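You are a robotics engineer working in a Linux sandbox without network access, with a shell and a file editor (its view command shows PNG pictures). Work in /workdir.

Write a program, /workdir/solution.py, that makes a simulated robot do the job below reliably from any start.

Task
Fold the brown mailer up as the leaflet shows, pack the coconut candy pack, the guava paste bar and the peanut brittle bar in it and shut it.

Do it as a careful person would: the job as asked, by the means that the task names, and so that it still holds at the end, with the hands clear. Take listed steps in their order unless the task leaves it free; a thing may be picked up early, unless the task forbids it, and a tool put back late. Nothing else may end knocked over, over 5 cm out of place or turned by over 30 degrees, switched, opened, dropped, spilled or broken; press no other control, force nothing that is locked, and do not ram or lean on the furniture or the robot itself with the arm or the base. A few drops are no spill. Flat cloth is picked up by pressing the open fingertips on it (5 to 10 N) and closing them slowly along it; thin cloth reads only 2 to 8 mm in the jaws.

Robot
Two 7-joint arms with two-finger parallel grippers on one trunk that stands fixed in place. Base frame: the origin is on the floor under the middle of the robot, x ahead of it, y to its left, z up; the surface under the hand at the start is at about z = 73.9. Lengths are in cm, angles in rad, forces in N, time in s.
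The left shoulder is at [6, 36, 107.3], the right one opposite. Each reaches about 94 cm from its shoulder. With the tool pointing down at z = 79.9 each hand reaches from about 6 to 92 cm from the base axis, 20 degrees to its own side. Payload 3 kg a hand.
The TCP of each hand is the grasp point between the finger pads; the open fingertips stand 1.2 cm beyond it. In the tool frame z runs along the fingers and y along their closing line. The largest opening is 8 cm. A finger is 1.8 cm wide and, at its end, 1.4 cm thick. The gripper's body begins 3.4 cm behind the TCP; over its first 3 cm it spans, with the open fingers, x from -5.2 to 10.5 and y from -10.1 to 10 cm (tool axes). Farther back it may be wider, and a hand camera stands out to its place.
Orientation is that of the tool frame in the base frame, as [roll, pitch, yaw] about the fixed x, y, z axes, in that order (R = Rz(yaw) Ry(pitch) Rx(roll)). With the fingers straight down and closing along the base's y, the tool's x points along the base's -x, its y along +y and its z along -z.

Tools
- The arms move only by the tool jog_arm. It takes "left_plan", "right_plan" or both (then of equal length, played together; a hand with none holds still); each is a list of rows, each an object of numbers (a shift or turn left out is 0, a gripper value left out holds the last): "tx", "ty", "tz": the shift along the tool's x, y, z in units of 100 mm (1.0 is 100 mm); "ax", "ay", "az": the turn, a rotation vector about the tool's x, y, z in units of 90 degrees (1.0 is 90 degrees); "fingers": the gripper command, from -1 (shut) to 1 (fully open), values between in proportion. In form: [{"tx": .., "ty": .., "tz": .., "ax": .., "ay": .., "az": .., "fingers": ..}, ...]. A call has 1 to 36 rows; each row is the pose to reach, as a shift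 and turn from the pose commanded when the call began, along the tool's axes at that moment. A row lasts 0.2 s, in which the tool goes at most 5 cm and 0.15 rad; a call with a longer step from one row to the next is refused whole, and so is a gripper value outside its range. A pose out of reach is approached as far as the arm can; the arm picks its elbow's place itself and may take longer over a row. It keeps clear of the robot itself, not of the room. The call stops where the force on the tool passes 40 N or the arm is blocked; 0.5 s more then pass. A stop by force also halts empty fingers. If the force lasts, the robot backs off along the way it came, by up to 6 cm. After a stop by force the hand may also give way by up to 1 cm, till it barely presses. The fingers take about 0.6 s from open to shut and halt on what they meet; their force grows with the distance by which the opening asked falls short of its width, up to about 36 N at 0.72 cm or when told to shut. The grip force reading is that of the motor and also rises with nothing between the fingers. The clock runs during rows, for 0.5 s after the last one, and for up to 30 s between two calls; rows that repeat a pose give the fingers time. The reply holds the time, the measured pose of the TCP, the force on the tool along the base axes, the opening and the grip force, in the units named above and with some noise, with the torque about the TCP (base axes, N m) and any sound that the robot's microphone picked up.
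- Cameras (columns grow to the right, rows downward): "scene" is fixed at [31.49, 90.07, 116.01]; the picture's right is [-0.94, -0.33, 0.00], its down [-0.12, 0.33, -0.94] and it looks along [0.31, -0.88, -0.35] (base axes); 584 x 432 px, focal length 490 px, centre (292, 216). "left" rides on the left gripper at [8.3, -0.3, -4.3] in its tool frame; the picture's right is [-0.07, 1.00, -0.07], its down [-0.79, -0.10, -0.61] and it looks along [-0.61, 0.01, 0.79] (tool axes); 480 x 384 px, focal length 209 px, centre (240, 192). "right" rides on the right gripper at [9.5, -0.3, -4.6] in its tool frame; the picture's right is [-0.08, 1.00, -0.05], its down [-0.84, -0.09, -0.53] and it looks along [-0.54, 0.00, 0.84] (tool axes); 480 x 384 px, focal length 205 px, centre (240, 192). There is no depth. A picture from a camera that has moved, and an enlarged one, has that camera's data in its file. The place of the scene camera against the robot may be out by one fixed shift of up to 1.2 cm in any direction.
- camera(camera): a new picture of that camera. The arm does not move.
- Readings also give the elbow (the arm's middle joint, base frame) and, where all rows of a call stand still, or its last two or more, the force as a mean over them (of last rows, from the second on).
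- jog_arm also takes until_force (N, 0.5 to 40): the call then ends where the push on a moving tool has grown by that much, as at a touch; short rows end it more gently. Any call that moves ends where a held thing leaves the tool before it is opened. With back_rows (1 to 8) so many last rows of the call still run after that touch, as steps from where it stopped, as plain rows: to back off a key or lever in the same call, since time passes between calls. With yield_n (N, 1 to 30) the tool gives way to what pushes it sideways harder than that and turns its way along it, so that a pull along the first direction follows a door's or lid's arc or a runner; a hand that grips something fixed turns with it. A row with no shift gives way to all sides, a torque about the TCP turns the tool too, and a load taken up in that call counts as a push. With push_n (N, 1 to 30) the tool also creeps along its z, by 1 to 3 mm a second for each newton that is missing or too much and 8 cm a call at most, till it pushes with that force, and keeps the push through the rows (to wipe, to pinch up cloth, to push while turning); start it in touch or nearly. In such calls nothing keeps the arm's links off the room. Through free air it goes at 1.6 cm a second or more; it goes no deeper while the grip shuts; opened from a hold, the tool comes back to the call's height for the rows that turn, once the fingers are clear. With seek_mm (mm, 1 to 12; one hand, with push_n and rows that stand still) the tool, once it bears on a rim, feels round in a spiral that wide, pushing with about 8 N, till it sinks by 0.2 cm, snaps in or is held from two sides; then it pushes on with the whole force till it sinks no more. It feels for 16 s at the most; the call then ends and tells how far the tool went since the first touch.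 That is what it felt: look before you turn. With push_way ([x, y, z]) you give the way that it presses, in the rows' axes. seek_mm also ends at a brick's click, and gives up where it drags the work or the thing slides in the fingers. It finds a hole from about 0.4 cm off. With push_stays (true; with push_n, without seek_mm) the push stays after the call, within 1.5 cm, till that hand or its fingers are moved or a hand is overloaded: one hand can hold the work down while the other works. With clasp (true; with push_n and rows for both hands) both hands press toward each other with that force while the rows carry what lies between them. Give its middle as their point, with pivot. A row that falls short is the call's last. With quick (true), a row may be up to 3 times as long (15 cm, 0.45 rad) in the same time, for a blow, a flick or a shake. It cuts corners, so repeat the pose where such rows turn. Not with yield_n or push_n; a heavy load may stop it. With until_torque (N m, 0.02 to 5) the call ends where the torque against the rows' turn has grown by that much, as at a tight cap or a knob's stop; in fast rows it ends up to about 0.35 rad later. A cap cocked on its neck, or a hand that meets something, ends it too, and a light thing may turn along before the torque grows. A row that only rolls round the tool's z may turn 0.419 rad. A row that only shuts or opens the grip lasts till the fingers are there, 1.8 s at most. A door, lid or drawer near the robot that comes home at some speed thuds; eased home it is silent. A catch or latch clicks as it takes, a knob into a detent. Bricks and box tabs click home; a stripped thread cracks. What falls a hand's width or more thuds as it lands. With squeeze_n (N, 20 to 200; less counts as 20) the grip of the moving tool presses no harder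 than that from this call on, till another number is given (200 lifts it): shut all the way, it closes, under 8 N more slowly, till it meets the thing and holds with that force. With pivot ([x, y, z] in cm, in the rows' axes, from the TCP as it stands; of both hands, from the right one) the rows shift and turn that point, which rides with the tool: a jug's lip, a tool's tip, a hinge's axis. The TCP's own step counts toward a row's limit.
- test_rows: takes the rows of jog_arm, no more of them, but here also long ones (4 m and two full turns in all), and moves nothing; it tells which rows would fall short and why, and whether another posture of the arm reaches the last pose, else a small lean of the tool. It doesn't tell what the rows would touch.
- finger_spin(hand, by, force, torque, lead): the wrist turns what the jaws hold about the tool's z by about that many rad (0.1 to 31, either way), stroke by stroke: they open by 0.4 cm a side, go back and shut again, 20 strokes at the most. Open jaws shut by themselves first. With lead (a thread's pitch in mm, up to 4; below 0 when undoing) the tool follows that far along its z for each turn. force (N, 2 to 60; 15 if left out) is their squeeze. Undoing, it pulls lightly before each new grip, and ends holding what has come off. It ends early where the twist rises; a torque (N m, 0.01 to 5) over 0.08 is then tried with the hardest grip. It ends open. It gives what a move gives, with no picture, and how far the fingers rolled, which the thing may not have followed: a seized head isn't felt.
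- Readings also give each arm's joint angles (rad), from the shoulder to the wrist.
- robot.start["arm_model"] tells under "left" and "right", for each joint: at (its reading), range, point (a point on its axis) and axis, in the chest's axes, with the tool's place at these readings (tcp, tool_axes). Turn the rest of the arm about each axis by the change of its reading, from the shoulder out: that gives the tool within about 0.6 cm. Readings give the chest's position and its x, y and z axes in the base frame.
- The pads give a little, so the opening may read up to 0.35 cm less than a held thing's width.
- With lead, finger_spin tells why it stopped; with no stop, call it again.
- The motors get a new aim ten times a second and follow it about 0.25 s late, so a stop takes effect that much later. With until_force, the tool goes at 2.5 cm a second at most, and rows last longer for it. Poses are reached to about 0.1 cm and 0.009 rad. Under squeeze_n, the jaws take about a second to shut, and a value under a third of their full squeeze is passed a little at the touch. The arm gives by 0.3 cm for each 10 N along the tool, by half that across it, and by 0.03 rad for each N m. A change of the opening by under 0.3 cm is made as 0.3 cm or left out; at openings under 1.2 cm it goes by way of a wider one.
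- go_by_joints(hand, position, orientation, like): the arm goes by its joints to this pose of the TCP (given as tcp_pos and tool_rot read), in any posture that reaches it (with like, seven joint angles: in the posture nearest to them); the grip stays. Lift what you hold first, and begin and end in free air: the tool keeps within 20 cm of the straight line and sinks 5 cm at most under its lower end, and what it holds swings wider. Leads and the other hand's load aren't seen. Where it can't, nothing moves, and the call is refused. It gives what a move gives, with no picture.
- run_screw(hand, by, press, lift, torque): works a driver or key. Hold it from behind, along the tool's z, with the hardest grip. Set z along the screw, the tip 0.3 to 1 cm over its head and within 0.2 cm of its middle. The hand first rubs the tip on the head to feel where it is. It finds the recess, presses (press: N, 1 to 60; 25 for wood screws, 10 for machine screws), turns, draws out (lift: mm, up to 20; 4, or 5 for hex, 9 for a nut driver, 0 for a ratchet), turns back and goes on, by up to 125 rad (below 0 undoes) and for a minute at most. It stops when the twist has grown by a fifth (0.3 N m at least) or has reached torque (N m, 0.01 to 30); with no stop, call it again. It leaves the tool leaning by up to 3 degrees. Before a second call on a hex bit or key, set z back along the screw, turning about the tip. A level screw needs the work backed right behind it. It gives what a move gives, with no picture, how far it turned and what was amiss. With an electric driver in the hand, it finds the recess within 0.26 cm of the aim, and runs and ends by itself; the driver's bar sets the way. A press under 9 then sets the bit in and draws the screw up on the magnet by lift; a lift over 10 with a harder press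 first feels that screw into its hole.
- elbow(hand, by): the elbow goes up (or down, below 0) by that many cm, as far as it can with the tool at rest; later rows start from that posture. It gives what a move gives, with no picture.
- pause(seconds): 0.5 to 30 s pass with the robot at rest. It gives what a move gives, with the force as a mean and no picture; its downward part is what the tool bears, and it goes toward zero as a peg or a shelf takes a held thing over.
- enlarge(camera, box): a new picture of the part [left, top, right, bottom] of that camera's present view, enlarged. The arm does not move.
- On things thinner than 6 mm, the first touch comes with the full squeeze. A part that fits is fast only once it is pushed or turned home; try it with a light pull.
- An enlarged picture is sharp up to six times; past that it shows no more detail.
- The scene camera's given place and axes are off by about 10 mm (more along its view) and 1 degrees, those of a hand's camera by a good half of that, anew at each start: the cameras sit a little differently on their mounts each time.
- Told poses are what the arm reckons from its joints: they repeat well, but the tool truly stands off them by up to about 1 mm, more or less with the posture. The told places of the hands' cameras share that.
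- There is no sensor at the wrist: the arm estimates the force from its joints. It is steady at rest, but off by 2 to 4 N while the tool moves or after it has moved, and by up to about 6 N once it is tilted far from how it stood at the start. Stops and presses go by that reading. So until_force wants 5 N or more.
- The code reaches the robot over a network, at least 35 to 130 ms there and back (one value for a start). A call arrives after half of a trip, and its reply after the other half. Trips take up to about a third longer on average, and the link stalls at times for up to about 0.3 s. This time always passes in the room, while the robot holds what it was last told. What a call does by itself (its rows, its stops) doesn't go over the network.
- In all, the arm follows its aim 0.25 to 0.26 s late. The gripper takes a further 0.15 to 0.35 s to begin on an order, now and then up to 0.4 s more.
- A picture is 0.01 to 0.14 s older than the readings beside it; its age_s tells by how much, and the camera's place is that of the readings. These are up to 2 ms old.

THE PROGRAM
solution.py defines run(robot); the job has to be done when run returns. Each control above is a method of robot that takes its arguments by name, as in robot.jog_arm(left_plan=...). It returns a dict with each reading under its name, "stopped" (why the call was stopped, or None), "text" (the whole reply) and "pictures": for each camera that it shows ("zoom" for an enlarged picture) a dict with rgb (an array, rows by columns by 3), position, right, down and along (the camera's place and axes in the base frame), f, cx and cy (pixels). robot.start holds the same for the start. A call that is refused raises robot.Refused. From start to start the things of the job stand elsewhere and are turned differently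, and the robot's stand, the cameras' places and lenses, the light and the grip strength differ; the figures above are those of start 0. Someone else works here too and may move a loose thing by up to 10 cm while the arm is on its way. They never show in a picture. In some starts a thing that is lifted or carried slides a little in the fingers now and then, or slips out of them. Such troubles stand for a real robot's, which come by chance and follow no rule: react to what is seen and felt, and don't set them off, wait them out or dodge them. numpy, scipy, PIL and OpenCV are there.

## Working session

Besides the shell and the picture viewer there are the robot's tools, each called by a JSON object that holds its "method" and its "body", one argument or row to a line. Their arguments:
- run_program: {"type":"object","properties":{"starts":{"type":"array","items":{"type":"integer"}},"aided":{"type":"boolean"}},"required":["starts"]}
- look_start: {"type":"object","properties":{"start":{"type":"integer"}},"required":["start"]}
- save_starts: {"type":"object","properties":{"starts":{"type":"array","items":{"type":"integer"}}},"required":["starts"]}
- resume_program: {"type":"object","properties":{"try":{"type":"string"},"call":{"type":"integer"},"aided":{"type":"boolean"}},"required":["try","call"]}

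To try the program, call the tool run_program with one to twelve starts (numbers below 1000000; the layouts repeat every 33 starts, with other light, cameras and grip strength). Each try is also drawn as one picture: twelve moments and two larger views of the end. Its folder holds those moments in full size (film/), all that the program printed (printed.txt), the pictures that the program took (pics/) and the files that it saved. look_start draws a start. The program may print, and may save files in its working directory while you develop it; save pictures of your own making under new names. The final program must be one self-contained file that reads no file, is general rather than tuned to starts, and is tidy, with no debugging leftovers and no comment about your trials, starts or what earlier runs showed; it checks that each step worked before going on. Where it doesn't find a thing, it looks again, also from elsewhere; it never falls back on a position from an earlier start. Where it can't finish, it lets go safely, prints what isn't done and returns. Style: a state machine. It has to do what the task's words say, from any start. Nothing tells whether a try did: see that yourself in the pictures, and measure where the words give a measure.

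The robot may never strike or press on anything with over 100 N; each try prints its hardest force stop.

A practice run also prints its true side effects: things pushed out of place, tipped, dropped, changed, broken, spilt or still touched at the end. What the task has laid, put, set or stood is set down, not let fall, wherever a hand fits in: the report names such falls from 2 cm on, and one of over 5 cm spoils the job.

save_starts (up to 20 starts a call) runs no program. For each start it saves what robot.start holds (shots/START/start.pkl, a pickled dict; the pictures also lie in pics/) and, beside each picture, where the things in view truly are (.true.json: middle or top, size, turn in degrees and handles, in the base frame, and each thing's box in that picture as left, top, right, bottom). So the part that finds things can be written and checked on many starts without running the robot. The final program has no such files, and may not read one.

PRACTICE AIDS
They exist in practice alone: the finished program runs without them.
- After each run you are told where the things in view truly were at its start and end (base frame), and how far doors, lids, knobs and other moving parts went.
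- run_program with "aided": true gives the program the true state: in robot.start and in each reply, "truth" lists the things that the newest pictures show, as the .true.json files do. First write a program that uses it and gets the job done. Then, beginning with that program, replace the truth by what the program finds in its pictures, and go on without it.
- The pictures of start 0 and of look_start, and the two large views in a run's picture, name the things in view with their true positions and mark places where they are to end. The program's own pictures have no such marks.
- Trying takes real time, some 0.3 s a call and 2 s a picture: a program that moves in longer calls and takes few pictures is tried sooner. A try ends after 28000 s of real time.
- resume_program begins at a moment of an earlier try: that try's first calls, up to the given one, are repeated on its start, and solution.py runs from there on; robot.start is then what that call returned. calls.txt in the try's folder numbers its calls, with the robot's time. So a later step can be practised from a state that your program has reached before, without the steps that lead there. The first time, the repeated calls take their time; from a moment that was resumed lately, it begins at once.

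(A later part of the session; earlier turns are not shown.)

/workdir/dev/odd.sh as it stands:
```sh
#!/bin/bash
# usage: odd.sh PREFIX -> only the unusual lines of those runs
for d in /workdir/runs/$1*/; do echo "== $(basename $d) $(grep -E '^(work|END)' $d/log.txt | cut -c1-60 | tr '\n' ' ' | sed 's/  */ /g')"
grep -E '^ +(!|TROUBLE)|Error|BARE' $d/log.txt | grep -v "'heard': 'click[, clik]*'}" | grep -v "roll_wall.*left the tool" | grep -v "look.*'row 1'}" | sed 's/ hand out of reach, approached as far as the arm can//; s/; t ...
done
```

{"method": "run_program", "body": {
  "starts": [70,73,76,81,88,90,91,94,98,68],
  "aided": true
}}

```text
start 70: the program ran to its end; ended at 849 s after 396 calls; force stops 1, the hardest at 40 N; side effects: none; picture: runs/120_start70/film.png
truly, at the start (base frame, cm): brown mailer middle [61.4, -0.7, 73.7], turned -52.0 degrees; coconut candy pack middle [53.7, -35.9, 74.5]; brown mailer inside top [61.7, -0.4, 73.9], turned -52.0 degrees; guava paste bar middle [66.8, -26.2, 74.5], turned -125.0 degrees; peanut brittle bar middle [53.5, 43.2, 74.3], turned -79.0 degrees; brown mailer left lid wing middle [68.9, 19.8, 73.7], turned to 0.0 degrees (shut 90.0, open 0.0); brown mailer left back ear middle [61.3, 14.5, 73.7], turned to 0.0 degrees (shut 90.0, open 0.0); brown mailer right front ear middle [61.5, -15.8, 73.7], turned to -0.0 degrees (shut 90.0, open 0.0); brown mailer left wall top middle [50.5, 13.2, 73.7], turned to 0.0 degrees (shut 90.0, open 0.0); brown mailer left inner wall middle [48.0, 16.4, 73.7], turned to 0.0 degrees (shut 90.0, open 0.0); brown mailer left outer wall middle [53.0, 10.0, 73.7], turned to -0.0 degrees (shut 90.0, open 0.0); brown mailer lid middle [76.1,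 10.8, 73.7], turned to -0.0 degrees (shut 90.0, open 0.0); brown mailer back wall middle [68.8, 5.1, 73.7], turned to -0.0 degrees (shut 90.0, open 0.0); brown mailer front wall middle [54.0, -6.5, 73.7], turned to -0.0 degrees (shut 90.0, open 0.0); brown mailer right outer wall middle [69.8, -11.4, 73.7], turned to -0.0 degrees (shut 90.0, open 0.0); brown mailer right wall top middle [72.3, -14.6, 73.7], turned to 0.0 degrees (shut 90.0, open 0.0)
truly, at the end (base frame, cm): brown mailer right wall top middle [47.7, -11.4, 81.3], turned to 88.4 degrees (shut 90.0, open 0.0); brown mailer left wall top middle [48.0, 7.7, 81.3], turned to 88.5 degrees (shut 90.0, open 0.0); brown mailer left lid wing middle [48.2, 6.5, 78.2], turned to 96.3 degrees (shut 90.0, open 0.0); brown mailer right inner wall middle [47.7, -11.0, 77.6], turned to 91.1 degrees (shut 90.0, open 0.0); brown mailer left outer wall middle [48.0, 8.0, 77.5], turned to 89.6 degrees (shut 90.0, open 0.0); brown mailer left inner wall middle [48.0, 7.3, 77.6], turned to 91.0 degrees (shut 90.0, open 0.0); brown mailer lid middle [47.9, -1.9, 81.0], turned to 91.4 degrees (shut 90.0, open 0.0); brown mailer front wall middle [42.2, -1.8, 77.5], turned to 89.3 degrees (shut 90.0, open 0.0); brown mailer back wall middle [53.4, -1.9, 77.5], turned to 91.0 degrees (shut 90.0, open 0.0)
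truly, parts that move: brown mailer left lid wing turns from 90 (shut) to 0 (open) degrees: 0 at the start, 0 to 164.7 on the way, 96.3 at the end; brown mailer left back ear turns from 90 (shut) to 0 (open) degrees: 0 at the start, -71.8 to 153.2 on the way, 89.5 at the end; brown mailer right front ear turns from 90 (shut) to 0 (open) degrees: -0 at the start, -0 to 149.5 on the way, 89.5 at the end; brown mailer left wall top turns from 90 (shut) to 0 (open) degrees: 0 at the start, 0 to 99.6 on the way, 88.5 at the end; brown mailer left inner wall turns from 90 (shut) to 0 (open) degrees: 0 at the start, 0 to 106.2 on the way, 91 at the end; brown mailer left outer wall turns from 90 (shut) to 0 (open) degrees: -0 at the start, -1.7 to 90.3 on the way, 89.6 at the end; brown mailer lid turns from 90 (shut) to 0 (open) degrees: -0 at the start, -84.6 to 91.4 on the way, 91.4 at the end; brown mailer back wall turns from 90 (shut) to 0 (open) degrees: -0 at the start, -0 to 160.5 on the way, 91 at the end
The mailer is packed and shut.

start 73: the program ran to its end; ended at 849 s after 412 calls; force stops 0; side effects: none; picture: runs/120_start73/film.png
truly, at the start (base frame, cm): brown mailer middle [47.3, 8.3, 73.5], turned -120.0 degrees; coconut candy pack middle [57.8, -39.1, 74.2]; brown mailer inside top [47.6, 8.1, 73.6], turned -120.0 degrees; guava paste bar middle [40.6, 42.9, 74.2], turned 86.0 degrees; peanut brittle bar middle [50.7, -22.6, 74.1], turned 120.0 degrees; brown mailer right lid wing middle [57.7, -10.9, 73.5], turned to 0.0 degrees (shut 90.0, open 0.0); brown mailer right back ear middle [49.3, -6.7, 73.5], turned to 0.0 degrees (shut 90.0, open 0.0); brown mailer right inner wall middle [36.5, -10.5, 73.5],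 turned to 0.0 degrees (shut 90.0, open 0.0); brown mailer right wall top middle [38.5, -7.0, 73.5], turned to 0.0 degrees (shut 90.0, open 0.0); brown mailer left wall top middle [56.1, 23.7, 73.5], turned to 0.0 degrees (shut 90.0, open 0.0); brown mailer left inner wall middle [58.1, 27.2, 73.5], turned to 0.0 degrees (shut 90.0, open 0.0); brown mailer left outer wall middle [54.1, 20.1, 73.5], turned to -0.0 degrees (shut 90.0, open 0.0); brown mailer right outer wall middle [40.5, -3.4, 73.5], turned to -0.0 degrees (shut 90.0, open 0.0); brown mailer left front ear middle [45.3, 23.4, 73.5], turned to -0.0 degrees (shut 90.0, open 0.0); brown mailer lid middle [63.4, -1.0, 73.5], turned to -0.0 degrees (shut 90.0, open 0.0); brown mailer tuck flap middle [71.1, -5.4, 73.5], turned to -0.0 degrees (shut 90.0, open 0.0)
truly, at the end (base frame, cm): brown mailer right wall top middle [46.9, -12.0, 81.0], turned to 88.6 degrees (shut 90.0, open 0.0); brown mailer left wall top middle [46.1, 7.1, 81.0], turned to 88.1 degrees (shut 90.0, open 0.0); brown mailer right inner wall middle [46.9, -11.6, 77.3], turned to 90.8 degrees (shut 90.0, open 0.0); brown mailer left lid wing middle [46.4, 6.0, 78.0], turned to 95.9 degrees (shut 90.0, open 0.0); brown mailer left outer wall middle [46.1, 7.4, 77.3], turned to 89.6 degrees (shut 90.0, open 0.0); brown mailer left inner wall middle [46.1, 6.7, 77.3], turned to 91.4 degrees (shut 90.0, open 0.0); brown mailer lid middle [46.5, -2.4, 80.8], turned to 91.2 degrees (shut 90.0, open 0.0); brown mailer front wall middle [40.8, -2.7, 77.2], turned to 89.3 degrees (shut 90.0, open 0.0); brown mailer tuck flap middle [41.1, -2.7, 77.1], turned to 88.5 degrees (shut 90.0, open 0.0); brown mailer back wall middle [52.1, -2.2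, 77.2], turned to 91.0 degrees (shut 90.0, open 0.0)
truly, parts that move: brown mailer right lid wing turns from 90 (shut) to 0 (open) degrees: 0 at the start, 0 to 164 on the way, 96.2 at the end; brown mailer right back ear turns from 90 (shut) to 0 (open) degrees: 0 at the start, -75.3 to 152.8 on the way, 89.5 at the end; brown mailer right inner wall turns from 90 (shut) to 0 (open) degrees: 0 at the start, 0 to 110 on the way, 90.8 at the end; brown mailer right wall top turns from 90 (shut) to 0 (open) degrees: 0 at the start, 0 to 99.5 on the way, 88.6 at the end; brown mailer left wall top turns from 90 (shut) to 0 (open) degrees: 0 at the start, -0.2 to 97.2 on the way, 88.1 at the end; brown mailer left inner wall turns from 90 (shut) to 0 (open) degrees: 0 at the start, 0 to 110.7 on the way, 91.4 at the end; brown mailer left outer wall turns from 90 (shut) to 0 (open) degrees: -0 at the start, -0.4 to 90.4 on the way, 89.6 at the end; brown mailer right outer wall turns from 90 (shut) to 0 (open) degrees: -0 at the start, -1.6 to 90.3 on the way, 89.6 at the end
park_sweet: stopped in row 4 (right hand): the held thing left the tool; the commanded pose is now the measured one
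The mailer is packed and shut.

start 76: the program ran to its end; ended at 809 s after 391 calls; force stops 0; side effects: none; picture: runs/120_start76/film.png
truly, at the start (base frame, cm): brown mailer middle [54.1, 15.5, 75.1], turned -104.0 degrees; coconut candy pack middle [50.1, -36.5, 75.8]; brown mailer inside top [54.5, 15.4, 75.2], turned -104.0 degrees; guava paste bar middle [29.1, 56.6, 75.7], turned -137.0 degrees; peanut brittle bar middle [52.4, -14.5, 75.7], turned 43.0 degrees; brown mailer left wall top middle [58.5, 32.7, 75.1], turned to 0.0 degrees (shut 90.0, open 0.0); brown mailer left inner wall middle [59.5, 36.5, 75.1], turned to 0.0 degrees (shut 90.0, open 0.0); brown mailer left outer wall middle [57.5, 28.7, 75.1], turned to -0.0 degrees (shut 90.0, open 0.0); brown mailer left front ear middle [48.1, 29.5, 75.1], turned to -0.0 degrees (shut 90.0, open 0.0); brown mailer left back ear middle [66.1, 24.9, 75.1], turned to 0.0 degrees (shut 90.0, open 0.0); leaflet middle [72.7, 54.5, 88.2], turned -73.0 degrees; brown mailer front wall middle [45.0, 17.9, 75.1], turned to 0.0 degrees (shut 90.0, open 0.0); brown mailer back wall middle [63.2, 13.2, 75.1], turned to -0.0 degrees (shut 90.0, open 0.0); brown mailer left lid wing middle [75.0, 22.0, 75.1], turned to 0.0 degrees (shut 90.0, open 0.0); brown mailer right lid wing middle [69.2, -0.2, 75.1], turned to 0.0 degrees (shut 90.0, open 0.0); brown mailer right inner wall middle [48.7, -5.5, 75.1], turned to 0.0 degrees (shut 90.0, open 0.0)
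truly, at the end (base frame, cm): brown mailer right wall top middle [47.0, -11.4, 82.6], turned to 88.3 degrees (shut 90.0, open 0.0); brown mailer left wall top middle [47.7, 7.6, 82.6], turned to 89.1 degrees (shut 90.0, open 0.0); brown mailer left lid wing middle [47.8, 6.5, 79.6], turned to 95.6 degrees (shut 90.0, open 0.0); brown mailer right outer wall middle [47.0, -11.7, 78.8], turned to 89.6 degrees (shut 90.0, open 0.0); brown mailer right inner wall middle [47.0, -11.0, 78.9], turned to 91.1 degrees (shut 90.0, open 0.0); brown mailer left outer wall middle [47.7, 7.9, 78.8], turned to 89.6 degrees (shut 90.0, open 0.0); brown mailer left inner wall middle [47.7, 7.2, 78.9], turned to 90.4 degrees (shut 90.0, open 0.0); brown mailer lid middle [47.4, -1.9, 82.4], turned to 90.9 degrees (shut 90.0, open 0.0); brown mailer front wall middle [41.7, -1.7, 78.8], turned to 89.3 degrees (shut 90.0, open 0.0); brown mailer back wall middle [52.9, -2.1, 78.8], turned to 91.0 degrees (shut 90.0, open 0.0)
truly, parts that move: brown mailer left wall top turns from 90 (shut) to 0 (open) degrees: 0 at the start, 0 to 99.5 on the way, 89.1 at the end; brown mailer left inner wall turns from 90 (shut) to 0 (open) degrees: 0 at the start, 0 to 97.1 on the way, 90.4 at the end; brown mailer left outer wall turns from 90 (shut) to 0 (open) degrees: -0 at the start, -1.6 to 90.3 on the way, 89.6 at the end; brown mailer left front ear turns from 90 (shut) to 0 (open) degrees: -0 at the start, -0 to 148.9 on the way, 89.5 at the end; brown mailer left back ear turns from 90 (shut) to 0 (open) degrees: 0 at the start, -73.2 to 153.4 on the way, 89.5 at the end; brown mailer front wall turns from 90 (shut) to 0 (open) degrees: 0 at the start, -42.7 to 90.5 on the way, 89.3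 at the end; brown mailer back wall turns from 90 (shut) to 0 (open) degrees: -0 at the start, -0 to 160.9 on the way, 91 at the end; brown mailer left lid wing turns from 90 (shut) to 0 (open) degrees: 0 at the start, 0 to 166.6 on the way, 95.6 at the end
The mailer is packed and shut.

start 81: the program ran to its end; ended at 902 s after 449 calls; force stops 2, the hardest at 40 N; side effects: none; picture: runs/120_start81/film.png
truly, at the start (base frame, cm): brown mailer middle [56.4, -8.3, 74.6], turned -47.0 degrees; coconut candy pack middle [47.4, -39.1, 75.3]; brown mailer inside top [56.7, -8.0, 74.8], turned -47.0 degrees; guava paste bar middle [62.7, -34.1, 75.3], turned 103.0 degrees; peanut brittle bar middle [34.4, 19.6, 75.3], turned 93.0 degrees; brown mailer right front ear middle [57.9, -23.4, 74.6], turned to -0.0 degrees (shut 90.0, open 0.0); brown mailer left back ear middle [54.9, 6.8, 74.6], turned to 0.0 degrees (shut 90.0, open 0.0); brown mailer left wall top middle [44.3, 4.6, 74.6], turned to 0.0 degrees (shut 90.0, open 0.0); brown mailer left inner wall middle [41.5, 7.5, 74.6], turned to 0.0 degrees (shut 90.0, open 0.0); brown mailer left outer wall middle [47.1, 1.6, 74.6], turned to -0.0 degrees (shut 90.0, open 0.0); brown mailer left lid wing middle [62.0, 12.8, 74.6], turned to 0.0 degrees (shut 90.0, open 0.0); brown mailer front wall middle [49.6, -14.7, 74.6], turned to -0.0 degrees (shut 90.0, open 0.0); brown mailer right wall top middle [68.6, -21.1, 74.6], turned to 0.0 degrees (shut 90.0, open 0.0); brown mailer back wall middle [63.3, -1.8, 74.6], turned to -0.0 degrees (shut 90.0, open 0.0); brown mailer right outer wall middle [65.8, -18.2, 74.6], turned to -0.0 degrees (shut 90.0, open 0.0); brown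 mailer right inner wall middle [71.3, -24.1, 74.6], turned to 0.0 degrees (shut 90.0, open 0.0)
truly, at the end (base frame, cm): brown mailer middle [40.3, -2.3, 74.6], turned -82.0 degrees; brown mailer right wall top middle [41.5, -11.8, 82.2], turned to 89.5 degrees (shut 90.0, open 0.0); brown mailer left wall top middle [39.0, 7.1, 82.2], turned to 89.4 degrees (shut 90.0, open 0.0); brown mailer right outer wall middle [41.6, -12.1, 78.4], turned to 89.6 degrees (shut 90.0, open 0.0); brown mailer left lid wing middle [39.3, 6.2, 79.3], turned to 93.1 degrees (shut 90.0, open 0.0); brown mailer right inner wall middle [41.5, -11.4, 78.5], turned to 90.0 degrees (shut 90.0, open 0.0); brown mailer left outer wall middle [39.0, 7.4, 78.4], turned to 89.6 degrees (shut 90.0, open 0.0); brown mailer left inner wall middle [39.1, 6.7, 78.5], turned to 90.0 degrees (shut 90.0, open 0.0); brown mailer lid middle [40.3, -2.3, 82.0], turned to 90.1 degrees (shut 90.0, open 0.0); brown mailer tuck flap middle [34.9, -3.1, 78.5], turned to 89.6 degrees (shut 90.0, open 0.0); brown mailer front wall middle [34.6, -3.1, 78.4], turned to 89.3 degrees (shut 90.0, open 0.0); brown mailer back wall middle [45.8, -1.6, 78.4], turned to 91.0 degrees (shut 90.0, open 0.0)
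truly, parts that move: brown mailer right front ear turns from 90 (shut) to 0 (open) degrees: -0 at the start, -0 to 150.7 on the way, 89.5 at the end; brown mailer left back ear turns from 90 (shut) to 0 (open) degrees: 0 at the start, -71.1 to 156.9 on the way, 89.5 at the end; brown mailer left wall top turns from 90 (shut) to 0 (open) degrees: 0 at the start, 0 to 99.5 on the way, 89.4 at the end; brown mailer left inner wall turns from 90 (shut) to 0 (open) degrees: 0 at the start, 0 to 99.8 on the way, 90 at the end; brown mailer left outer wall turns from 90 (shut) to 0 (open) degrees: -0 at the start, -1.6 to 90.3 on the way, 89.6 at the end; brown mailer left lid wing turns from 90 (shut) to 0 (open) degrees: 0 at the start, 0 to 162.7 on the way, 93.1 at the end; brown mailer front wall turns from 90 (shut) to 0 (open) degrees: -0 at the start, -43.5 to 90.3 on the way, 89.3 at the end; brown mailer right wall top turns from 90 (shut) to 0 (open) degrees: 0 at the start, -0.2 to 94.4 on the way, 89.5 at the end
lift_front: the left hand has missed the front wall
The mailer is packed and shut.

start 88: the program ran to its end; ended at 860 s after 411 calls; force stops 0; side effects: none; picture: runs/120_start88/film.png
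truly, at the start (base frame, cm): brown mailer middle [56.9, -7.6, 74.2], turned -126.0 degrees; coconut candy pack middle [62.1, -38.8, 74.9]; brown mailer inside top [57.2, -7.8, 74.4], turned -126.0 degrees; guava paste bar middle [58.9, 40.6, 74.9], turned 157.0 degrees; peanut brittle bar middle [42.4, -37.2, 74.8], turned -162.0 degrees; brown mailer right back ear middle [57.4, -22.7, 74.2], turned to 0.0 degrees (shut 90.0, open 0.0); brown mailer right lid wing middle [65.2, -27.8, 74.2], turned to 0.0 degrees (shut 90.0, open 0.0); brown mailer right wall top middle [46.6, -21.9, 74.2], turned to 0.0 degrees (shut 90.0, open 0.0); brown mailer right inner wall middle [44.2, -25.2, 74.2], turned to 0.0 degrees (shut 90.0, open 0.0); brown mailer left inner wall middle [69.6, 10.0, 74.2], turned to 0.0 degrees (shut 90.0, open 0.0); brown mailer right outer wall middle [48.9, -18.6, 74.2], turned to -0.0 degrees (shut 90.0, open 0.0); brown mailer left wall top middle [67.3, 6.8, 74.2], turned to 0.0 degrees (shut 90.0, open 0.0); brown mailer left outer wall middle [64.9, 3.5, 74.2], turned to -0.0 degrees (shut 90.0, open 0.0); brown mailer left front ear middle [56.5, 7.6, 74.2], turned to -0.0 degrees (shut 90.0, open 0.0); brown mailer lid middle [72.0, -18.5, 74.2], turned to -0.0 degrees (shut 90.0, open 0.0); brown mailer back wall middle [64.5, -13.1, 74.2], turned to -0.0 degrees (shut 90.0, open 0.0)
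truly, at the end (base frame, cm): brown mailer right wall top middle [45.7, -11.5, 81.7], turned to 89.4 degrees (shut 90.0, open 0.0); brown mailer left wall top middle [46.0, 7.6, 81.7], turned to 89.4 degrees (shut 90.0, open 0.0); brown mailer left lid wing middle [46.2, 6.5, 78.8], turned to 95.4 degrees (shut 90.0, open 0.0); brown mailer right inner wall middle [45.7, -11.1, 78.0], turned to 90.1 degrees (shut 90.0, open 0.0); brown mailer left outer wall middle [46.0, 7.9, 78.0], turned to 89.6 degrees (shut 90.0, open 0.0); brown mailer left inner wall middle [46.0, 7.2, 78.0], turned to 90.1 degrees (shut 90.0, open 0.0); brown mailer lid middle [45.9, -1.9, 81.5], turned to 91.0 degrees (shut 90.0, open 0.0); brown mailer tuck flap middle [40.5, -1.9, 77.9], turned to 88.7 degrees (shut 90.0, open 0.0); brown mailer front wall middle [40.2, -1.9, 77.9], turned to 89.3 degrees (shut 90.0, open 0.0); brown mailer back wall middle [51.4, -2.0, 78.0], turned to 91.0 degrees (shut 90.0, open 0.0)
truly, parts that move: brown mailer right back ear turns from 90 (shut) to 0 (open) degrees: 0 at the start, -69.8 to 154.4 on the way, 89.5 at the end; brown mailer right lid wing turns from 90 (shut) to 0 (open) degrees: 0 at the start, 0 to 163.1 on the way, 95.7 at the end; brown mailer right wall top turns from 90 (shut) to 0 (open) degrees: 0 at the start, -0.2 to 90 on the way, 89.4 at the end; brown mailer right inner wall turns from 90 (shut) to 0 (open) degrees: 0 at the start, 0 to 100 on the way, 90.1 at the end; brown mailer left inner wall turns from 90 (shut) to 0 (open) degrees: 0 at the start, 0 to 99.9 on the way, 90.1 at the end; brown mailer right outer wall turns from 90 (shut) to 0 (open) degrees: -0 at the start, -0.5 to 90.3 on the way, 89.6 at the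 end; brown mailer left wall top turns from 90 (shut) to 0 (open) degrees: 0 at the start, 0 to 99.5 on the way, 89.4 at the end; brown mailer left outer wall turns from 90 (shut) to 0 (open) degrees: -0 at the start, -1.3 to 90.3 on the way, 89.6 at the end
lift_front: the left hand has missed the front wall
The mailer is packed and shut.

start 90: the program ran to its end; ended at 785 s after 373 calls; force stops 0; side effects: none; picture: runs/120_start90/film.png
truly, at the start (base frame, cm): brown mailer middle [41.0, -7.4, 74.5], turned -121.0 degrees; coconut candy pack middle [50.8, -41.2, 75.2]; brown mailer inside top [41.3, -7.6, 74.7], turned -121.0 degrees; guava paste bar middle [37.4, -53.1, 75.3], turned 34.0 degrees; peanut brittle bar middle [45.6, 23.7, 75.1], turned -125.0 degrees; brown mailer left lid wing middle [62.8, -7.1, 74.5], turned to 0.0 degrees (shut 90.0, open 0.0); brown mailer left back ear middle [55.1, -1.9, 74.5], turned to 0.0 degrees (shut 90.0, open 0.0); brown mailer left wall top middle [50.0, 7.7, 74.5], turned to 0.0 degrees (shut 90.0, open 0.0); brown mailer left outer wall middle [47.9, 4.2, 74.5], turned to -0.0 degrees (shut 90.0, open 0.0); brown mailer left inner wall middle [52.1, 11.2, 74.5], turned to 0.0 degrees (shut 90.0, open 0.0); brown mailer lid middle [57.0, -17.0, 74.5], turned to -0.0 degrees (shut 90.0, open 0.0); brown mailer back wall middle [49.0, -12.3, 74.5], turned to -0.0 degrees (shut 90.0, open 0.0); brown mailer tuck flap middle [64.6, -21.6, 74.5], turned to -0.0 degrees (shut 90.0, open 0.0); brown mailer right inner wall middle [29.8, -26.1, 74.5], turned to 0.0 degrees (shut 90.0, open 0.0); brown mailer left front ear middle [39.2, 7.6, 74.5], turned to -0.0 degrees (shut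 90.0, open 0.0); brown mailer right wall top middle [31.9, -22.6, 74.5], turned to 0.0 degrees (shut 90.0, open 0.0)
truly, at the end (base frame, cm): brown mailer right wall top middle [45.1, -11.7, 82.0], turned to 88.0 degrees (shut 90.0, open 0.0); brown mailer left wall top middle [45.2, 7.4, 82.0], turned to 88.3 degrees (shut 90.0, open 0.0); brown mailer left lid wing middle [45.4, 6.2, 79.0], turned to 97.0 degrees (shut 90.0, open 0.0); brown mailer right outer wall middle [45.1, -12.0, 78.3], turned to 89.6 degrees (shut 90.0, open 0.0); brown mailer right inner wall middle [45.1, -11.3, 78.3], turned to 91.5 degrees (shut 90.0, open 0.0); brown mailer left outer wall middle [45.2, 7.7, 78.3], turned to 89.6 degrees (shut 90.0, open 0.0); brown mailer left inner wall middle [45.2, 7.0, 78.3], turned to 91.2 degrees (shut 90.0, open 0.0); brown mailer lid middle [45.2, -2.1, 81.8], turned to 91.2 degrees (shut 90.0, open 0.0); brown mailer front wall middle [39.5, -2.1, 78.2], turned to 89.3 degrees (shut 90.0, open 0.0); brown mailer back wall middle [50.8, -2.2, 78.3], turned to 91.0 degrees (shut 90.0, open 0.0)
truly, parts that move: brown mailer left lid wing turns from 90 (shut) to 0 (open) degrees: 0 at the start, 0 to 165.5 on the way, 97 at the end; brown mailer left back ear turns from 90 (shut) to 0 (open) degrees: 0 at the start, -72.1 to 151.8 on the way, 89.5 at the end; brown mailer left wall top turns from 90 (shut) to 0 (open) degrees: 0 at the start, 0 to 99.5 on the way, 88.3 at the end; brown mailer left outer wall turns from 90 (shut) to 0 (open) degrees: -0 at the start, -1.4 to 90.3 on the way, 89.6 at the end; brown mailer left inner wall turns from 90 (shut) to 0 (open) degrees: 0 at the start, 0 to 110.1 on the way, 91.2 at the end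; brown mailer lid turns from 90 (shut) to 0 (open) degrees: -0 at the start, -85.5 to 91.2 on the way, 91.2 at the end; brown mailer back wall turns from 90 (shut) to 0 (open) degrees: -0 at the start, -0.1 to 160.6 on the way, 91 at the end; brown mailer tuck flap turns from 90 (shut) to 0 (open) degrees: -0 at the start, -0 to 114.2 on the way, 88.5 at the end
The mailer is packed and shut.

start 91: the program ran to its end; ended at 820 s after 411 calls; force stops 1, the hardest at 40 N; side effects: none; picture: runs/120_start91/film.png
truly, at the start (base frame, cm): brown mailer middle [56.3, 1.1, 74.9], turned -118.0 degrees; coconut candy pack middle [51.9, -31.3, 75.6]; brown mailer inside top [56.7, 0.9, 75.1], turned -118.0 degrees; guava paste bar middle [66.6, -25.6, 75.6], turned 177.0 degrees; peanut brittle bar middle [40.9, 38.9, 75.5], turned -57.0 degrees; brown mailer left front ear middle [53.9, 16.1, 74.9], turned to -0.0 degrees (shut 90.0, open 0.0); brown mailer left inner wall middle [66.6, 20.2, 74.9], turned to 0.0 degrees (shut 90.0, open 0.0); brown mailer left wall top middle [64.7, 16.7, 74.9], turned to 0.0 degrees (shut 90.0, open 0.0); brown mailer right inner wall middle [46.1, -18.0, 74.9], turned to 0.0 degrees (shut 90.0, open 0.0); brown mailer right lid wing middle [67.3, -17.8, 74.9], turned to 0.0 degrees (shut 90.0, open 0.0); brown mailer left outer wall middle [62.8, 13.1, 74.9], turned to -0.0 degrees (shut 90.0, open 0.0); brown mailer right back ear middle [58.8, -13.9, 74.9], turned to 0.0 degrees (shut 90.0, open 0.0); brown mailer right wall top middle [48.0, -14.5, 74.9], turned to 0.0 degrees (shut 90.0, open 0.0); brown mailer right outer wall middle [49.9, -10.9, 74.9], turned to -0.0 degrees (shut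 90.0, open 0.0); brown mailer front wall middle [48.1, 5.5, 74.9], turned to -0.0 degrees (shut 90.0, open 0.0); brown mailer left back ear middle [70.2, 7.3, 74.9], turned to 0.0 degrees (shut 90.0, open 0.0)
truly, at the end (base frame, cm): brown mailer right wall top middle [45.1, -11.4, 82.4], turned to 90.6 degrees (shut 90.0, open 0.0); brown mailer left wall top middle [45.1, 7.6, 82.4], turned to 89.0 degrees (shut 90.0, open 0.0); brown mailer left lid wing middle [45.3, 6.5, 79.5], turned to 95.3 degrees (shut 90.0, open 0.0); brown mailer right inner wall middle [45.1, -11.1, 78.7], turned to 88.9 degrees (shut 90.0, open 0.0); brown mailer left outer wall middle [45.1, 7.9, 78.7], turned to 89.6 degrees (shut 90.0, open 0.0); brown mailer left inner wall middle [45.1, 7.2, 78.7], turned to 90.5 degrees (shut 90.0, open 0.0); brown mailer lid middle [45.1, -1.9, 82.3], turned to 89.9 degrees (shut 90.0, open 0.0); brown mailer tuck flap middle [39.7, -1.9, 78.8], turned to 89.8 degrees (shut 90.0, open 0.0); brown mailer front wall middle [39.4, -1.9, 78.6], turned to 89.3 degrees (shut 90.0, open 0.0); brown mailer back wall middle [50.7, -1.9, 78.7], turned to 91.0 degrees (shut 90.0, open 0.0)
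truly, parts that move: brown mailer left front ear turns from 90 (shut) to 0 (open) degrees: -0 at the start, -0 to 147.4 on the way, 89.5 at the end; brown mailer left inner wall turns from 90 (shut) to 0 (open) degrees: 0 at the start, -0.1 to 110 on the way, 90.5 at the end; brown mailer left wall top turns from 90 (shut) to 0 (open) degrees: 0 at the start, -0.1 to 99.5 on the way, 89 at the end; brown mailer right inner wall turns from 90 (shut) to 0 (open) degrees: 0 at the start, 0 to 100.1 on the way, 88.9 at the end; brown mailer right lid wing turns from 90 (shut) to 0 (open) degrees: 0 at the start, 0 to 163 on the way, 95.6 at the end; brown mailer left outer wall turns from 90 (shut) to 0 (open) degrees: -0 at the start, -1 to 90.3 on the way, 89.6 at the end; brown mailer right back ear turns from 90 (shut) to 0 (open) degrees: 0 at the start, -69.1 to 156.3 on the way, 89.5 at the end; brown mailer right wall top turns from 90 (shut) to 0 (open) degrees: 0 at the start, -0.2 to 90.6 on the way, 90.6 at the end
park_sweet: stopped in row 4 (left hand): the held thing left the tool; the commanded pose is now the measured one
The mailer is packed and shut.

start 94: the program did not end by itself; ended at 27826 s after 17748 calls; force stops 0; side effects: the hand isn't clear of sweets guava; picture: runs/120_start94/film.png
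truly, at the start (base frame, cm): brown mailer middle [53.2, 4.5, 73.7], turned -100.0 degrees; coconut candy pack middle [62.8, -34.5, 74.4]; brown mailer inside top [53.6, 4.5, 73.9], turned -100.0 degrees; guava paste bar middle [35.3, 40.7, 74.4], turned -28.0 degrees; peanut brittle bar middle [65.9, -26.1, 74.3], turned 9.0 degrees; leaflet middle [73.2, 42.9, 86.8], turned -73.0 degrees; brown mailer right inner wall middle [49.6, -16.9, 73.7], turned to 0.0 degrees (shut 90.0, open 0.0); brown mailer left inner wall middle [56.9, 25.9, 73.7], turned to 0.0 degrees (shut 90.0, open 0.0); brown mailer left wall top middle [56.2, 22.0, 73.7], turned to 0.0 degrees (shut 90.0, open 0.0); brown mailer right wall top middle [50.2, -12.9, 73.7], turned to 0.0 degrees (shut 90.0, open 0.0); brown mailer left outer wall middle [55.5, 17.9, 73.7], turned to -0.0 degrees (shut 90.0, open 0.0); brown mailer left back ear middle [64.4, 14.8, 73.7], turned to 0.0 degrees (shut 90.0, open 0.0); brown mailer right back ear middle [60.3, -8.9, 73.7], turned to 0.0 degrees (shut 90.0, open 0.0); brown mailer right outer wall middle [50.9, -8.9, 73.7], turned to -0.0 degrees (shut 90.0, open 0.0); brown mailer left front ear middle [46.1, 18.0, 73.7], turned to -0.0 degrees (shut 90.0, open 0.0); brown mailer right lid wing middle [69.6, -9.9, 73.7], turned to 0.0 degrees (shut 90.0, open 0.0)
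truly, at the end (base frame, cm): brown mailer middle [53.2, 4.5, 73.7], turned -100.0 degrees; coconut candy pack middle [62.8, -34.5, 74.4]; brown mailer inside top [53.6, 4.5, 73.9], turned -100.0 degrees; guava paste bar middle [40.1, 42.0, 74.4], turned 1.0 degrees; peanut brittle bar middle [65.9, -26.1, 74.3], turned 9.0 degrees; brown mailer left inner wall middle [56.9, 25.9, 73.7], turned to 0.0 degrees (shut 90.0, open 0.0); brown mailer left front ear middle [46.1, 18.0, 73.7], turned to -0.0 degrees (shut 90.0, open 0.0); brown mailer left wall top middle [56.2, 22.0, 73.7], turned to 0.0 degrees (shut 90.0, open 0.0); brown mailer left outer wall middle [55.5, 17.9, 73.7], turned to -0.0 degrees (shut 90.0, open 0.0); leaflet middle [73.2, 42.9, 86.8], turned -73.0 degrees; brown mailer front wall middle [44.0, 6.1, 73.7], turned to 0.0 degrees (shut 90.0, open 0.0); brown mailer left back ear middle [64.4, 14.8, 73.7], turned to 0.0 degrees (shut 90.0, open 0.0); brown mailer left lid wing middle [73.5, 12.7, 73.7], turned to 0.0 degrees (shut 90.0, open 0.0)
truly, parts that move: brown mailer right inner wall turns from 90 (shut) to 0 (open) degrees: 0 at the start, 0 to 0 on the way, 0 at the end; brown mailer left inner wall turns from 90 (shut) to 0 (open) degrees: 0 at the start, 0 to 0 on the way, 0 at the end; brown mailer left wall top turns from 90 (shut) to 0 (open) degrees: 0 at the start, 0 to 0 on the way, 0 at the end; brown mailer right wall top turns from 90 (shut) to 0 (open) degrees: 0 at the start, 0 to 0 on the way, 0 at the end; brown mailer left outer wall turns from 90 (shut) to 0 (open) degrees: -0 at the start, -0 to -0 on the way, -0 at the end; brown mailer left back ear turns from 90 (shut) to 0 (open) degrees: 0 at the start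, 0 to 0 on the way, 0 at the end; brown mailer right back ear turns from 90 (shut) to 0 (open) degrees: 0 at the start, 0 to 0 on the way, 0 at the end; brown mailer right outer wall turns from 90 (shut) to 0 (open) degrees: -0 at the start, -0 to -0 on the way, -0 at the end

start 98: the program ran to its end; ended at 798 s after 385 calls; force stops 0; side effects: none; picture: runs/120_start98/film.png
truly, at the start (base frame, cm): brown mailer middle [45.6, 12.3, 74.6], turned -113.0 degrees; coconut candy pack middle [60.2, 42.4, 75.3]; brown mailer inside top [46.0, 12.1, 74.7], turned -113.0 degrees; guava paste bar middle [48.4, -33.0, 75.3], turned -179.0 degrees; peanut brittle bar middle [64.4, -24.1, 75.2], turned 171.0 degrees; brown mailer left inner wall middle [54.2, 32.2, 74.6], turned to 0.0 degrees (shut 90.0, open 0.0); brown mailer left wall top middle [52.6, 28.5, 74.6], turned to 0.0 degrees (shut 90.0, open 0.0); brown mailer left outer wall middle [51.0, 24.8, 74.6], turned to -0.0 degrees (shut 90.0, open 0.0); brown mailer left back ear middle [58.9, 19.7, 74.6], turned to 0.0 degrees (shut 90.0, open 0.0); brown mailer right lid wing middle [58.1, -5.6, 74.6], turned to 0.0 degrees (shut 90.0, open 0.0); brown mailer left front ear middle [41.9, 27.0, 74.6], turned to -0.0 degrees (shut 90.0, open 0.0); brown mailer left lid wing middle [67.2, 15.5, 74.6], turned to 0.0 degrees (shut 90.0, open 0.0); brown mailer tuck flap middle [70.9, 1.4, 74.6], turned to -0.0 degrees (shut 90.0, open 0.0); brown mailer right back ear middle [49.3, -2.4, 74.6], turned to 0.0 degrees (shut 90.0, open 0.0); brown mailer back wall middle [54.2, 8.6, 74.6], turned to -0.0 degrees (shut 90.0, open 0.0); brown mailer lid middle [62.7, 4.9, 74.6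], turned to -0.0 degrees (shut 90.0, open 0.0)
truly, at the end (base frame, cm): brown mailer right wall top middle [45.8, -10.9, 82.1], turned to 88.5 degrees (shut 90.0, open 0.0); brown mailer left wall top middle [46.1, 8.1, 82.1], turned to 89.6 degrees (shut 90.0, open 0.0); brown mailer left lid wing middle [46.2, 7.0, 79.2], turned to 96.7 degrees (shut 90.0, open 0.0); brown mailer right inner wall middle [45.8, -10.5, 78.4], turned to 90.9 degrees (shut 90.0, open 0.0); brown mailer left outer wall middle [46.1, 8.5, 78.4], turned to 89.6 degrees (shut 90.0, open 0.0); brown mailer left inner wall middle [46.1, 7.8, 78.4], turned to 89.9 degrees (shut 90.0, open 0.0); brown mailer lid middle [45.9, -1.4, 81.9], turned to 90.6 degrees (shut 90.0, open 0.0); brown mailer tuck flap middle [40.5, -1.3, 78.4], turned to 89.1 degrees (shut 90.0, open 0.0); brown mailer front wall middle [40.2, -1.3, 78.3], turned to 89.3 degrees (shut 90.0, open 0.0); brown mailer back wall middle [51.5, -1.5, 78.3], turned to 91.0 degrees (shut 90.0, open 0.0)
truly, parts that move: brown mailer left inner wall turns from 90 (shut) to 0 (open) degrees: 0 at the start, 0 to 99.6 on the way, 89.9 at the end; brown mailer left wall top turns from 90 (shut) to 0 (open) degrees: 0 at the start, 0 to 99.5 on the way, 89.6 at the end; brown mailer left outer wall turns from 90 (shut) to 0 (open) degrees: -0 at the start, -1.1 to 90.3 on the way, 89.6 at the end; brown mailer left back ear turns from 90 (shut) to 0 (open) degrees: 0 at the start, -71.2 to 153.7 on the way, 89.5 at the end; brown mailer right lid wing turns from 90 (shut) to 0 (open) degrees: 0 at the start, 0 to 164 on the way, 96.2 at the end; brown mailer left front ear turns from 90 (shut) to 0 (open) degrees: -0 at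 the start, -0 to 149.9 on the way, 89.5 at the end; brown mailer left lid wing turns from 90 (shut) to 0 (open) degrees: 0 at the start, 0 to 165 on the way, 96.7 at the end; brown mailer tuck flap turns from 90 (shut) to 0 (open) degrees: -0 at the start, -0 to 114.3 on the way, 89.1 at the end
The mailer is packed and shut.

start 68: the program ran to its end; ended at 896 s after 417 calls; force stops 1, the hardest at 40 N; side effects: none; picture: runs/120_start68/film.png
truly, at the start (base frame, cm): brown mailer middle [53.7, 5.8, 74.1], turned -59.0 degrees; coconut candy pack middle [78.4, -11.3, 74.8]; brown mailer inside top [54.1, 6.0, 74.2], turned -59.0 degrees; guava paste bar middle [39.3, 49.9, 74.8], turned 11.0 degrees; peanut brittle bar middle [62.1, -26.4, 74.8], turned -173.0 degrees; brown mailer left lid wing middle [63.7, 25.3, 74.1], turned to 0.0 degrees (shut 90.0, open 0.0); brown mailer left back ear middle [55.4, 20.9, 74.1], turned to 0.0 degrees (shut 90.0, open 0.0); brown mailer left wall top middle [44.6, 21.0, 74.1], turned to 0.0 degrees (shut 90.0, open 0.0); brown mailer left inner wall middle [42.5, 24.4, 74.1], turned to 0.0 degrees (shut 90.0, open 0.0); brown mailer left outer wall middle [46.7, 17.5, 74.1], turned to -0.0 degrees (shut 90.0, open 0.0); brown mailer right inner wall middle [65.0, -12.7, 74.1], turned to 0.0 degrees (shut 90.0, open 0.0); brown mailer lid middle [69.7, 15.5, 74.1], turned to -0.0 degrees (shut 90.0, open 0.0); brown mailer back wall middle [61.8, 10.7, 74.1], turned to -0.0 degrees (shut 90.0, open 0.0); brown mailer right wall top middle [62.9, -9.3, 74.1], turned to 0.0 degrees (shut 90.0, open 0.0); leaflet middle [65.0, 55.9, 87.2], turned -60.0 degrees; brown mailer tuck flap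 middle [77.3, 20.1, 74.1], turned to -0.0 degrees (shut 90.0, open 0.0)
truly, at the end (base frame, cm): brown mailer left wall top middle [42.6, 5.4, 81.6], turned to 87.7 degrees (shut 90.0, open 0.0); brown mailer left lid wing middle [42.8, 4.2, 78.7], turned to 98.6 degrees (shut 90.0, open 0.0); brown mailer left outer wall middle [42.7, 5.8, 77.8], turned to 89.6 degrees (shut 90.0, open 0.0); brown mailer left inner wall middle [42.6, 5.0, 77.9], turned to 91.7 degrees (shut 90.0, open 0.0); brown mailer lid middle [42.6, -4.1, 81.4], turned to 90.5 degrees (shut 90.0, open 0.0); brown mailer tuck flap middle [37.1, -4.0, 77.9], turned to 89.2 degrees (shut 90.0, open 0.0); brown mailer front wall middle [36.8, -4.0, 77.8], turned to 89.3 degrees (shut 90.0, open 0.0); brown mailer back wall middle [48.1, -4.2, 77.8], turned to 91.0 degrees (shut 90.0, open 0.0); brown mailer right wall top middle [42.4, -13.6, 81.6], turned to 89.3 degrees (shut 90.0, open 0.0); brown mailer right lid wing middle [42.6, -12.4, 78.6], turned to 97.5 degrees (shut 90.0, open 0.0); brown mailer right inner wall middle [42.4, -13.2, 77.9], turned to 90.2 degrees (shut 90.0, open 0.0); brown mailer right outer wall middle [42.4, -13.9, 77.8], turned to 89.6 degrees (shut 90.0, open 0.0)
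truly, parts that move: brown mailer left lid wing turns from 90 (shut) to 0 (open) degrees: 0 at the start, 0 to 165.2 on the way, 98.6 at the end; brown mailer left back ear turns from 90 (shut) to 0 (open) degrees: 0 at the start, -73.9 to 154.5 on the way, 89.5 at the end; brown mailer left wall top turns from 90 (shut) to 0 (open) degrees: 0 at the start, -0.2 to 93.8 on the way, 87.7 at the end; brown mailer left inner wall turns from 90 (shut) to 0 (open) degrees: 0 at the start, 0 to 109.8 on the way, 91.7 at the end; brown mailer left outer wall turns from 90 (shut) to 0 (open) degrees: -0 at the start, -0.6 to 90.4 on the way, 89.6 at the end; brown mailer right inner wall turns from 90 (shut) to 0 (open) degrees: 0 at the start, 0 to 100.9 on the way, 90.2 at the end; brown mailer lid turns from 90 (shut) to 0 (open) degrees: -0 at the start, -86.4 to 90.5 on the way, 90.5 at the end; brown mailer back wall turns from 90 (shut) to 0 (open) degrees: -0 at the start, -0.1 to 161.1 on the way, 91 at the end
fold_wing: stopped in row 14 (left hand): the arm was blocked (arm near the other arm); the commanded pose is now the measured one
The mailer is packed and shut.
```

```bash
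cd /workdir; du -sh runs/120_start94; df -h . | tail -1; head -24 runs/120_start94/log.txt | cut -c1-150; grep -E "gua=" runs/120_start94/detail.txt | head -8 | cut -c1-170; for s in 70 73 76 81 88 90 91 98 68; do bash dev/odd.sh 120_start$s; done
```

```text
4.5G	runs/120_start94
/dev/vda        252G  8.8G   73G  11% /
survey #0 t0   
   fit#10l 1160 0.99 [-0.03 0.20 -0.5 -1.0] -> [0.02 0.00 -0.2 -0.2] |  
feel_table #10 t13  [0.02 0.00 -0.2 -0.2] 
   fit#25l 1162 0.99 [-0.01 0.04 -0.1 -0.0] -> [-0.01 0.04 -0.1 -0.0] |  off0.13,0.000
plan_slide #25 t42  [-0.01 0.04 -0.1 -0.0] {'feel_table': 17}
   fit#29l 320 0.98 [-0.03 0.20 -0.1 -1.0] -> [0.01 0.00 -0.1 -0.2] |  
park_sweet #29 t47  [0.01 0.00 -0.1 -0.2] 
BARE 35 1.0
plan_slide #51 t76  [-0.02 0.03 -0.1 -0.1] 
   fit#55l 313 0.98 [-0.03 0.20 -0.1 -1.0] -> [-0.01 0.02 -0.1 -0.3] |  
park_sweet #55 t81  [-0.01 0.02 -0.1 -0.3] 
plan_slide #68 t100  [-0.04 0.04 -0.1 -0.1] 
   fit#72l 313 0.98 [-0.03 0.20 -0.1 -1.0] -> [0.03 -0.01 -0.1 -0.3] |  
park_sweet #72 t106  [0.03 -0.01 -0.1 -0.3] 
plan_slide #85 t126  [0.00 0.02 -0.1 -0.1] 
   fit#89l 318 0.98 [-0.03 0.20 -0.1 -1.0] -> [0.00 -0.03 -0.1 -0.2] |  
park_sweet #89 t130  [0.00 -0.03 -0.1 -0.2] 
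plan_slide #102 t150  [-0.03 -0.00 -0.1 -0.1] 
   fit#106l 318 0.98 [-0.03 0.20 -0.1 -1.0] -> [0.00 -0.01 -0.1 -0.2] |  
park_sweet #106 t156  [0.00 -0.01 -0.1 -0.2] 
plan_slide #119 t176  [-0.03 0.01 -0.1 -0.1] 
   fit#123l 315 0.99 [-0.03 0.20 -0.1 -1.0] -> [0.03 -0.02 -0.1 -0.2] |  
park_sweet #123 t182  [0.03 -0.02 -0.1 -0.2] 
plan_slide #136 t202  [0.00 0.00 -0.1 -0.1] 
1 rise L[ 61.7  28.1 106.4]F[0 0 0]w7.99 R[ 56.8 -29.5 104.8]F[0 1 1]w7.99 g58@4.1/3.9 q3:0.1,0.0 coc=[62.8,-34.5,74.4]t gua=[35.3,40.7,74.4]t0 pea=[65.9,-26.1,74.3]t0 
34 pick L[-32.7 -23.8   3. ]F[-1  1  0]w7.07 rF[0 1 2] g70@0.9/2.2 q3:-0.0,0.2 gua=[39.8,32.2,74.4]t0 [-0.02 0.03 -0.1 -0.1]
47 pick L[-25.  -17.9   4. ]F[ 0 -1 -2]w4.48 rF[-1  0  3] g69@3.9/4.9 q3:0.2,0.2 gua=[39.8,32.2,77.8]t0 [-0.02 0.04 -0.1 0.0]
48 park_sweet L[-34.7 -19.4   4.1]F[ 1 -1 -2]w4.48 rF[ 0 -1  2] g71@0.8/2.2 q3:0.2,0.2 gua=[40.0,42.0,77.9]t0 [-0.02 0.03 -0.1 -0.1]
49 park_sweet L[-34.7 -19.4   0.6]F[ 1 -1  4]w4.48 rF[0 1 2] g71@0.9/2.4 q3:0.0,0.2 gua=[40.0,42.0,74.4]t0 [-0.02 0.03 -0.1 -0.1]
64 pick L[-34.7 -19.3   4. ]F[-1  1 -2]w4.48 rF[ 0 -2  1] g72@0.8/2.2 q3:0.2,0.2 gua=[40.0,42.0,77.9]t0 [-0.04 0.04 -0.1 -0.1]
66 park_sweet L[-34.8 -19.3   0.5]F[ 0 -1  0]w4.48 rF[ 2 -2  4] g72@0.0/0.1 q3:0.0,0.2 gua=[40.0,42.1,74.4]t0 [-0.04 0.04 -0.1 -0.1]
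81 pick L[-34.8 -19.5   4. ]F[-1  0 -2]w4.48 rF[-1  1  2] g72@0.0/0.1 q3:0.4,0.2 gua=[39.9,42.1,77.9]t0 [0.00 0.02 -0.1 -0.1]
== 120_start70 work [ 47 -2 -90] [ 48.56 -1.5 -90. ] left END #396 t849 real1866 
   ! 37 pick {'stopped': 'stopped in row 4 (right hand): the held thing left the tool'}
   ! 383 tuck_in {'stopped': 'stopped in row 12 (right hand): the force on the tool passed its limit at 40 N'}
== 120_start73 work [ 46 -2 -90] [ 46.88 -0.5 -90. ] right END #412 t849 real1852 
   ! 36 pick {'stopped': 'stopped in row 4 (right hand): the held thing left the tool'}
   ! 56 park_sweet {'stopped': 'stopped in row 4 (right hand): the held thing left the tool'}
   TROUBLE 56 park_sweet>go>move stopped in row 4 (right hand): the held thing left the tool 
== 120_start76 work [ 46 -2 -90] [ 34.52 -5.5 -90. ] left END #391 t808 real1719 
   ! 36 pick {'stopped': 'stopped in row 4 (right hand): the held thing left the tool'}
== 120_start81 work [ 41 -2 -82] [ 43. -8.77 -86. ] left END #449 t902 real1785 
   ! 99 lift_front {'stopped': 'stopped in row 2 (right hand): the force on the tool passed its limit at 40 N'}
   ! 102 lift_front {'stopped': 'stopped in row 1 (right hand): the force on the tool passed its limit at 40 N'}
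   TROUBLE 109 lift_front>pinch the left hand has missed the front wall FW=43 LBE=2 LOW=2
== 120_start88 work [ 46 -2 -90] [ 46.42 -1.5 -90. ] left END #411 t860 real1662 
   TROUBLE 73 lift_front>pinch the left hand has missed the front wall FW=42
== 120_start90 work [ 46 -2 -90] [ 41. -1.5 -90. ] left END #373 t785 real1784 
== 120_start91 work [ 45 -2 -90] [ 39.59 -1.5 -90. ] left END #411 t820 real1651 
   ! 36 pick {'stopped': 'stopped in row 4 (right hand): the held thing left the tool'}
   ! 73 park_sweet {'stopped': 'stopped in row 4 (left hand): the held thing left the tool'}
   TROUBLE 73 park_sweet>go>move stopped in row 4 (left hand): the held thing left the tool 
   ! 100 lift_front {'stopped': 'stopped in row 2 (right hand): the force on the tool passed its limit at 40 N'}
== 120_start98 work [ 46 -2 -90] [ 45.05 -1.5 -90. ] left END #385 t798 real1626 
== 120_start68 work [ 43 -4 -90] [ 44.03 -0.5 -90. ] right END #417 t896 real1984 TF=89 
   ! 87 pinch {'stopped': 'stopped in row 1 (left hand): the force on the tool passed its limit at 40 N'}
   ! 343 pinch_rim {'stopped': 'stopped in row 14 (left hand): the arm was blocked (arm near the other arm)'}
   TROUBLE 343 fold_wing>hand_for>free>pinch_rim stopped in row 14 (left hand): the arm was blocked (arm near the other arm) 
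```

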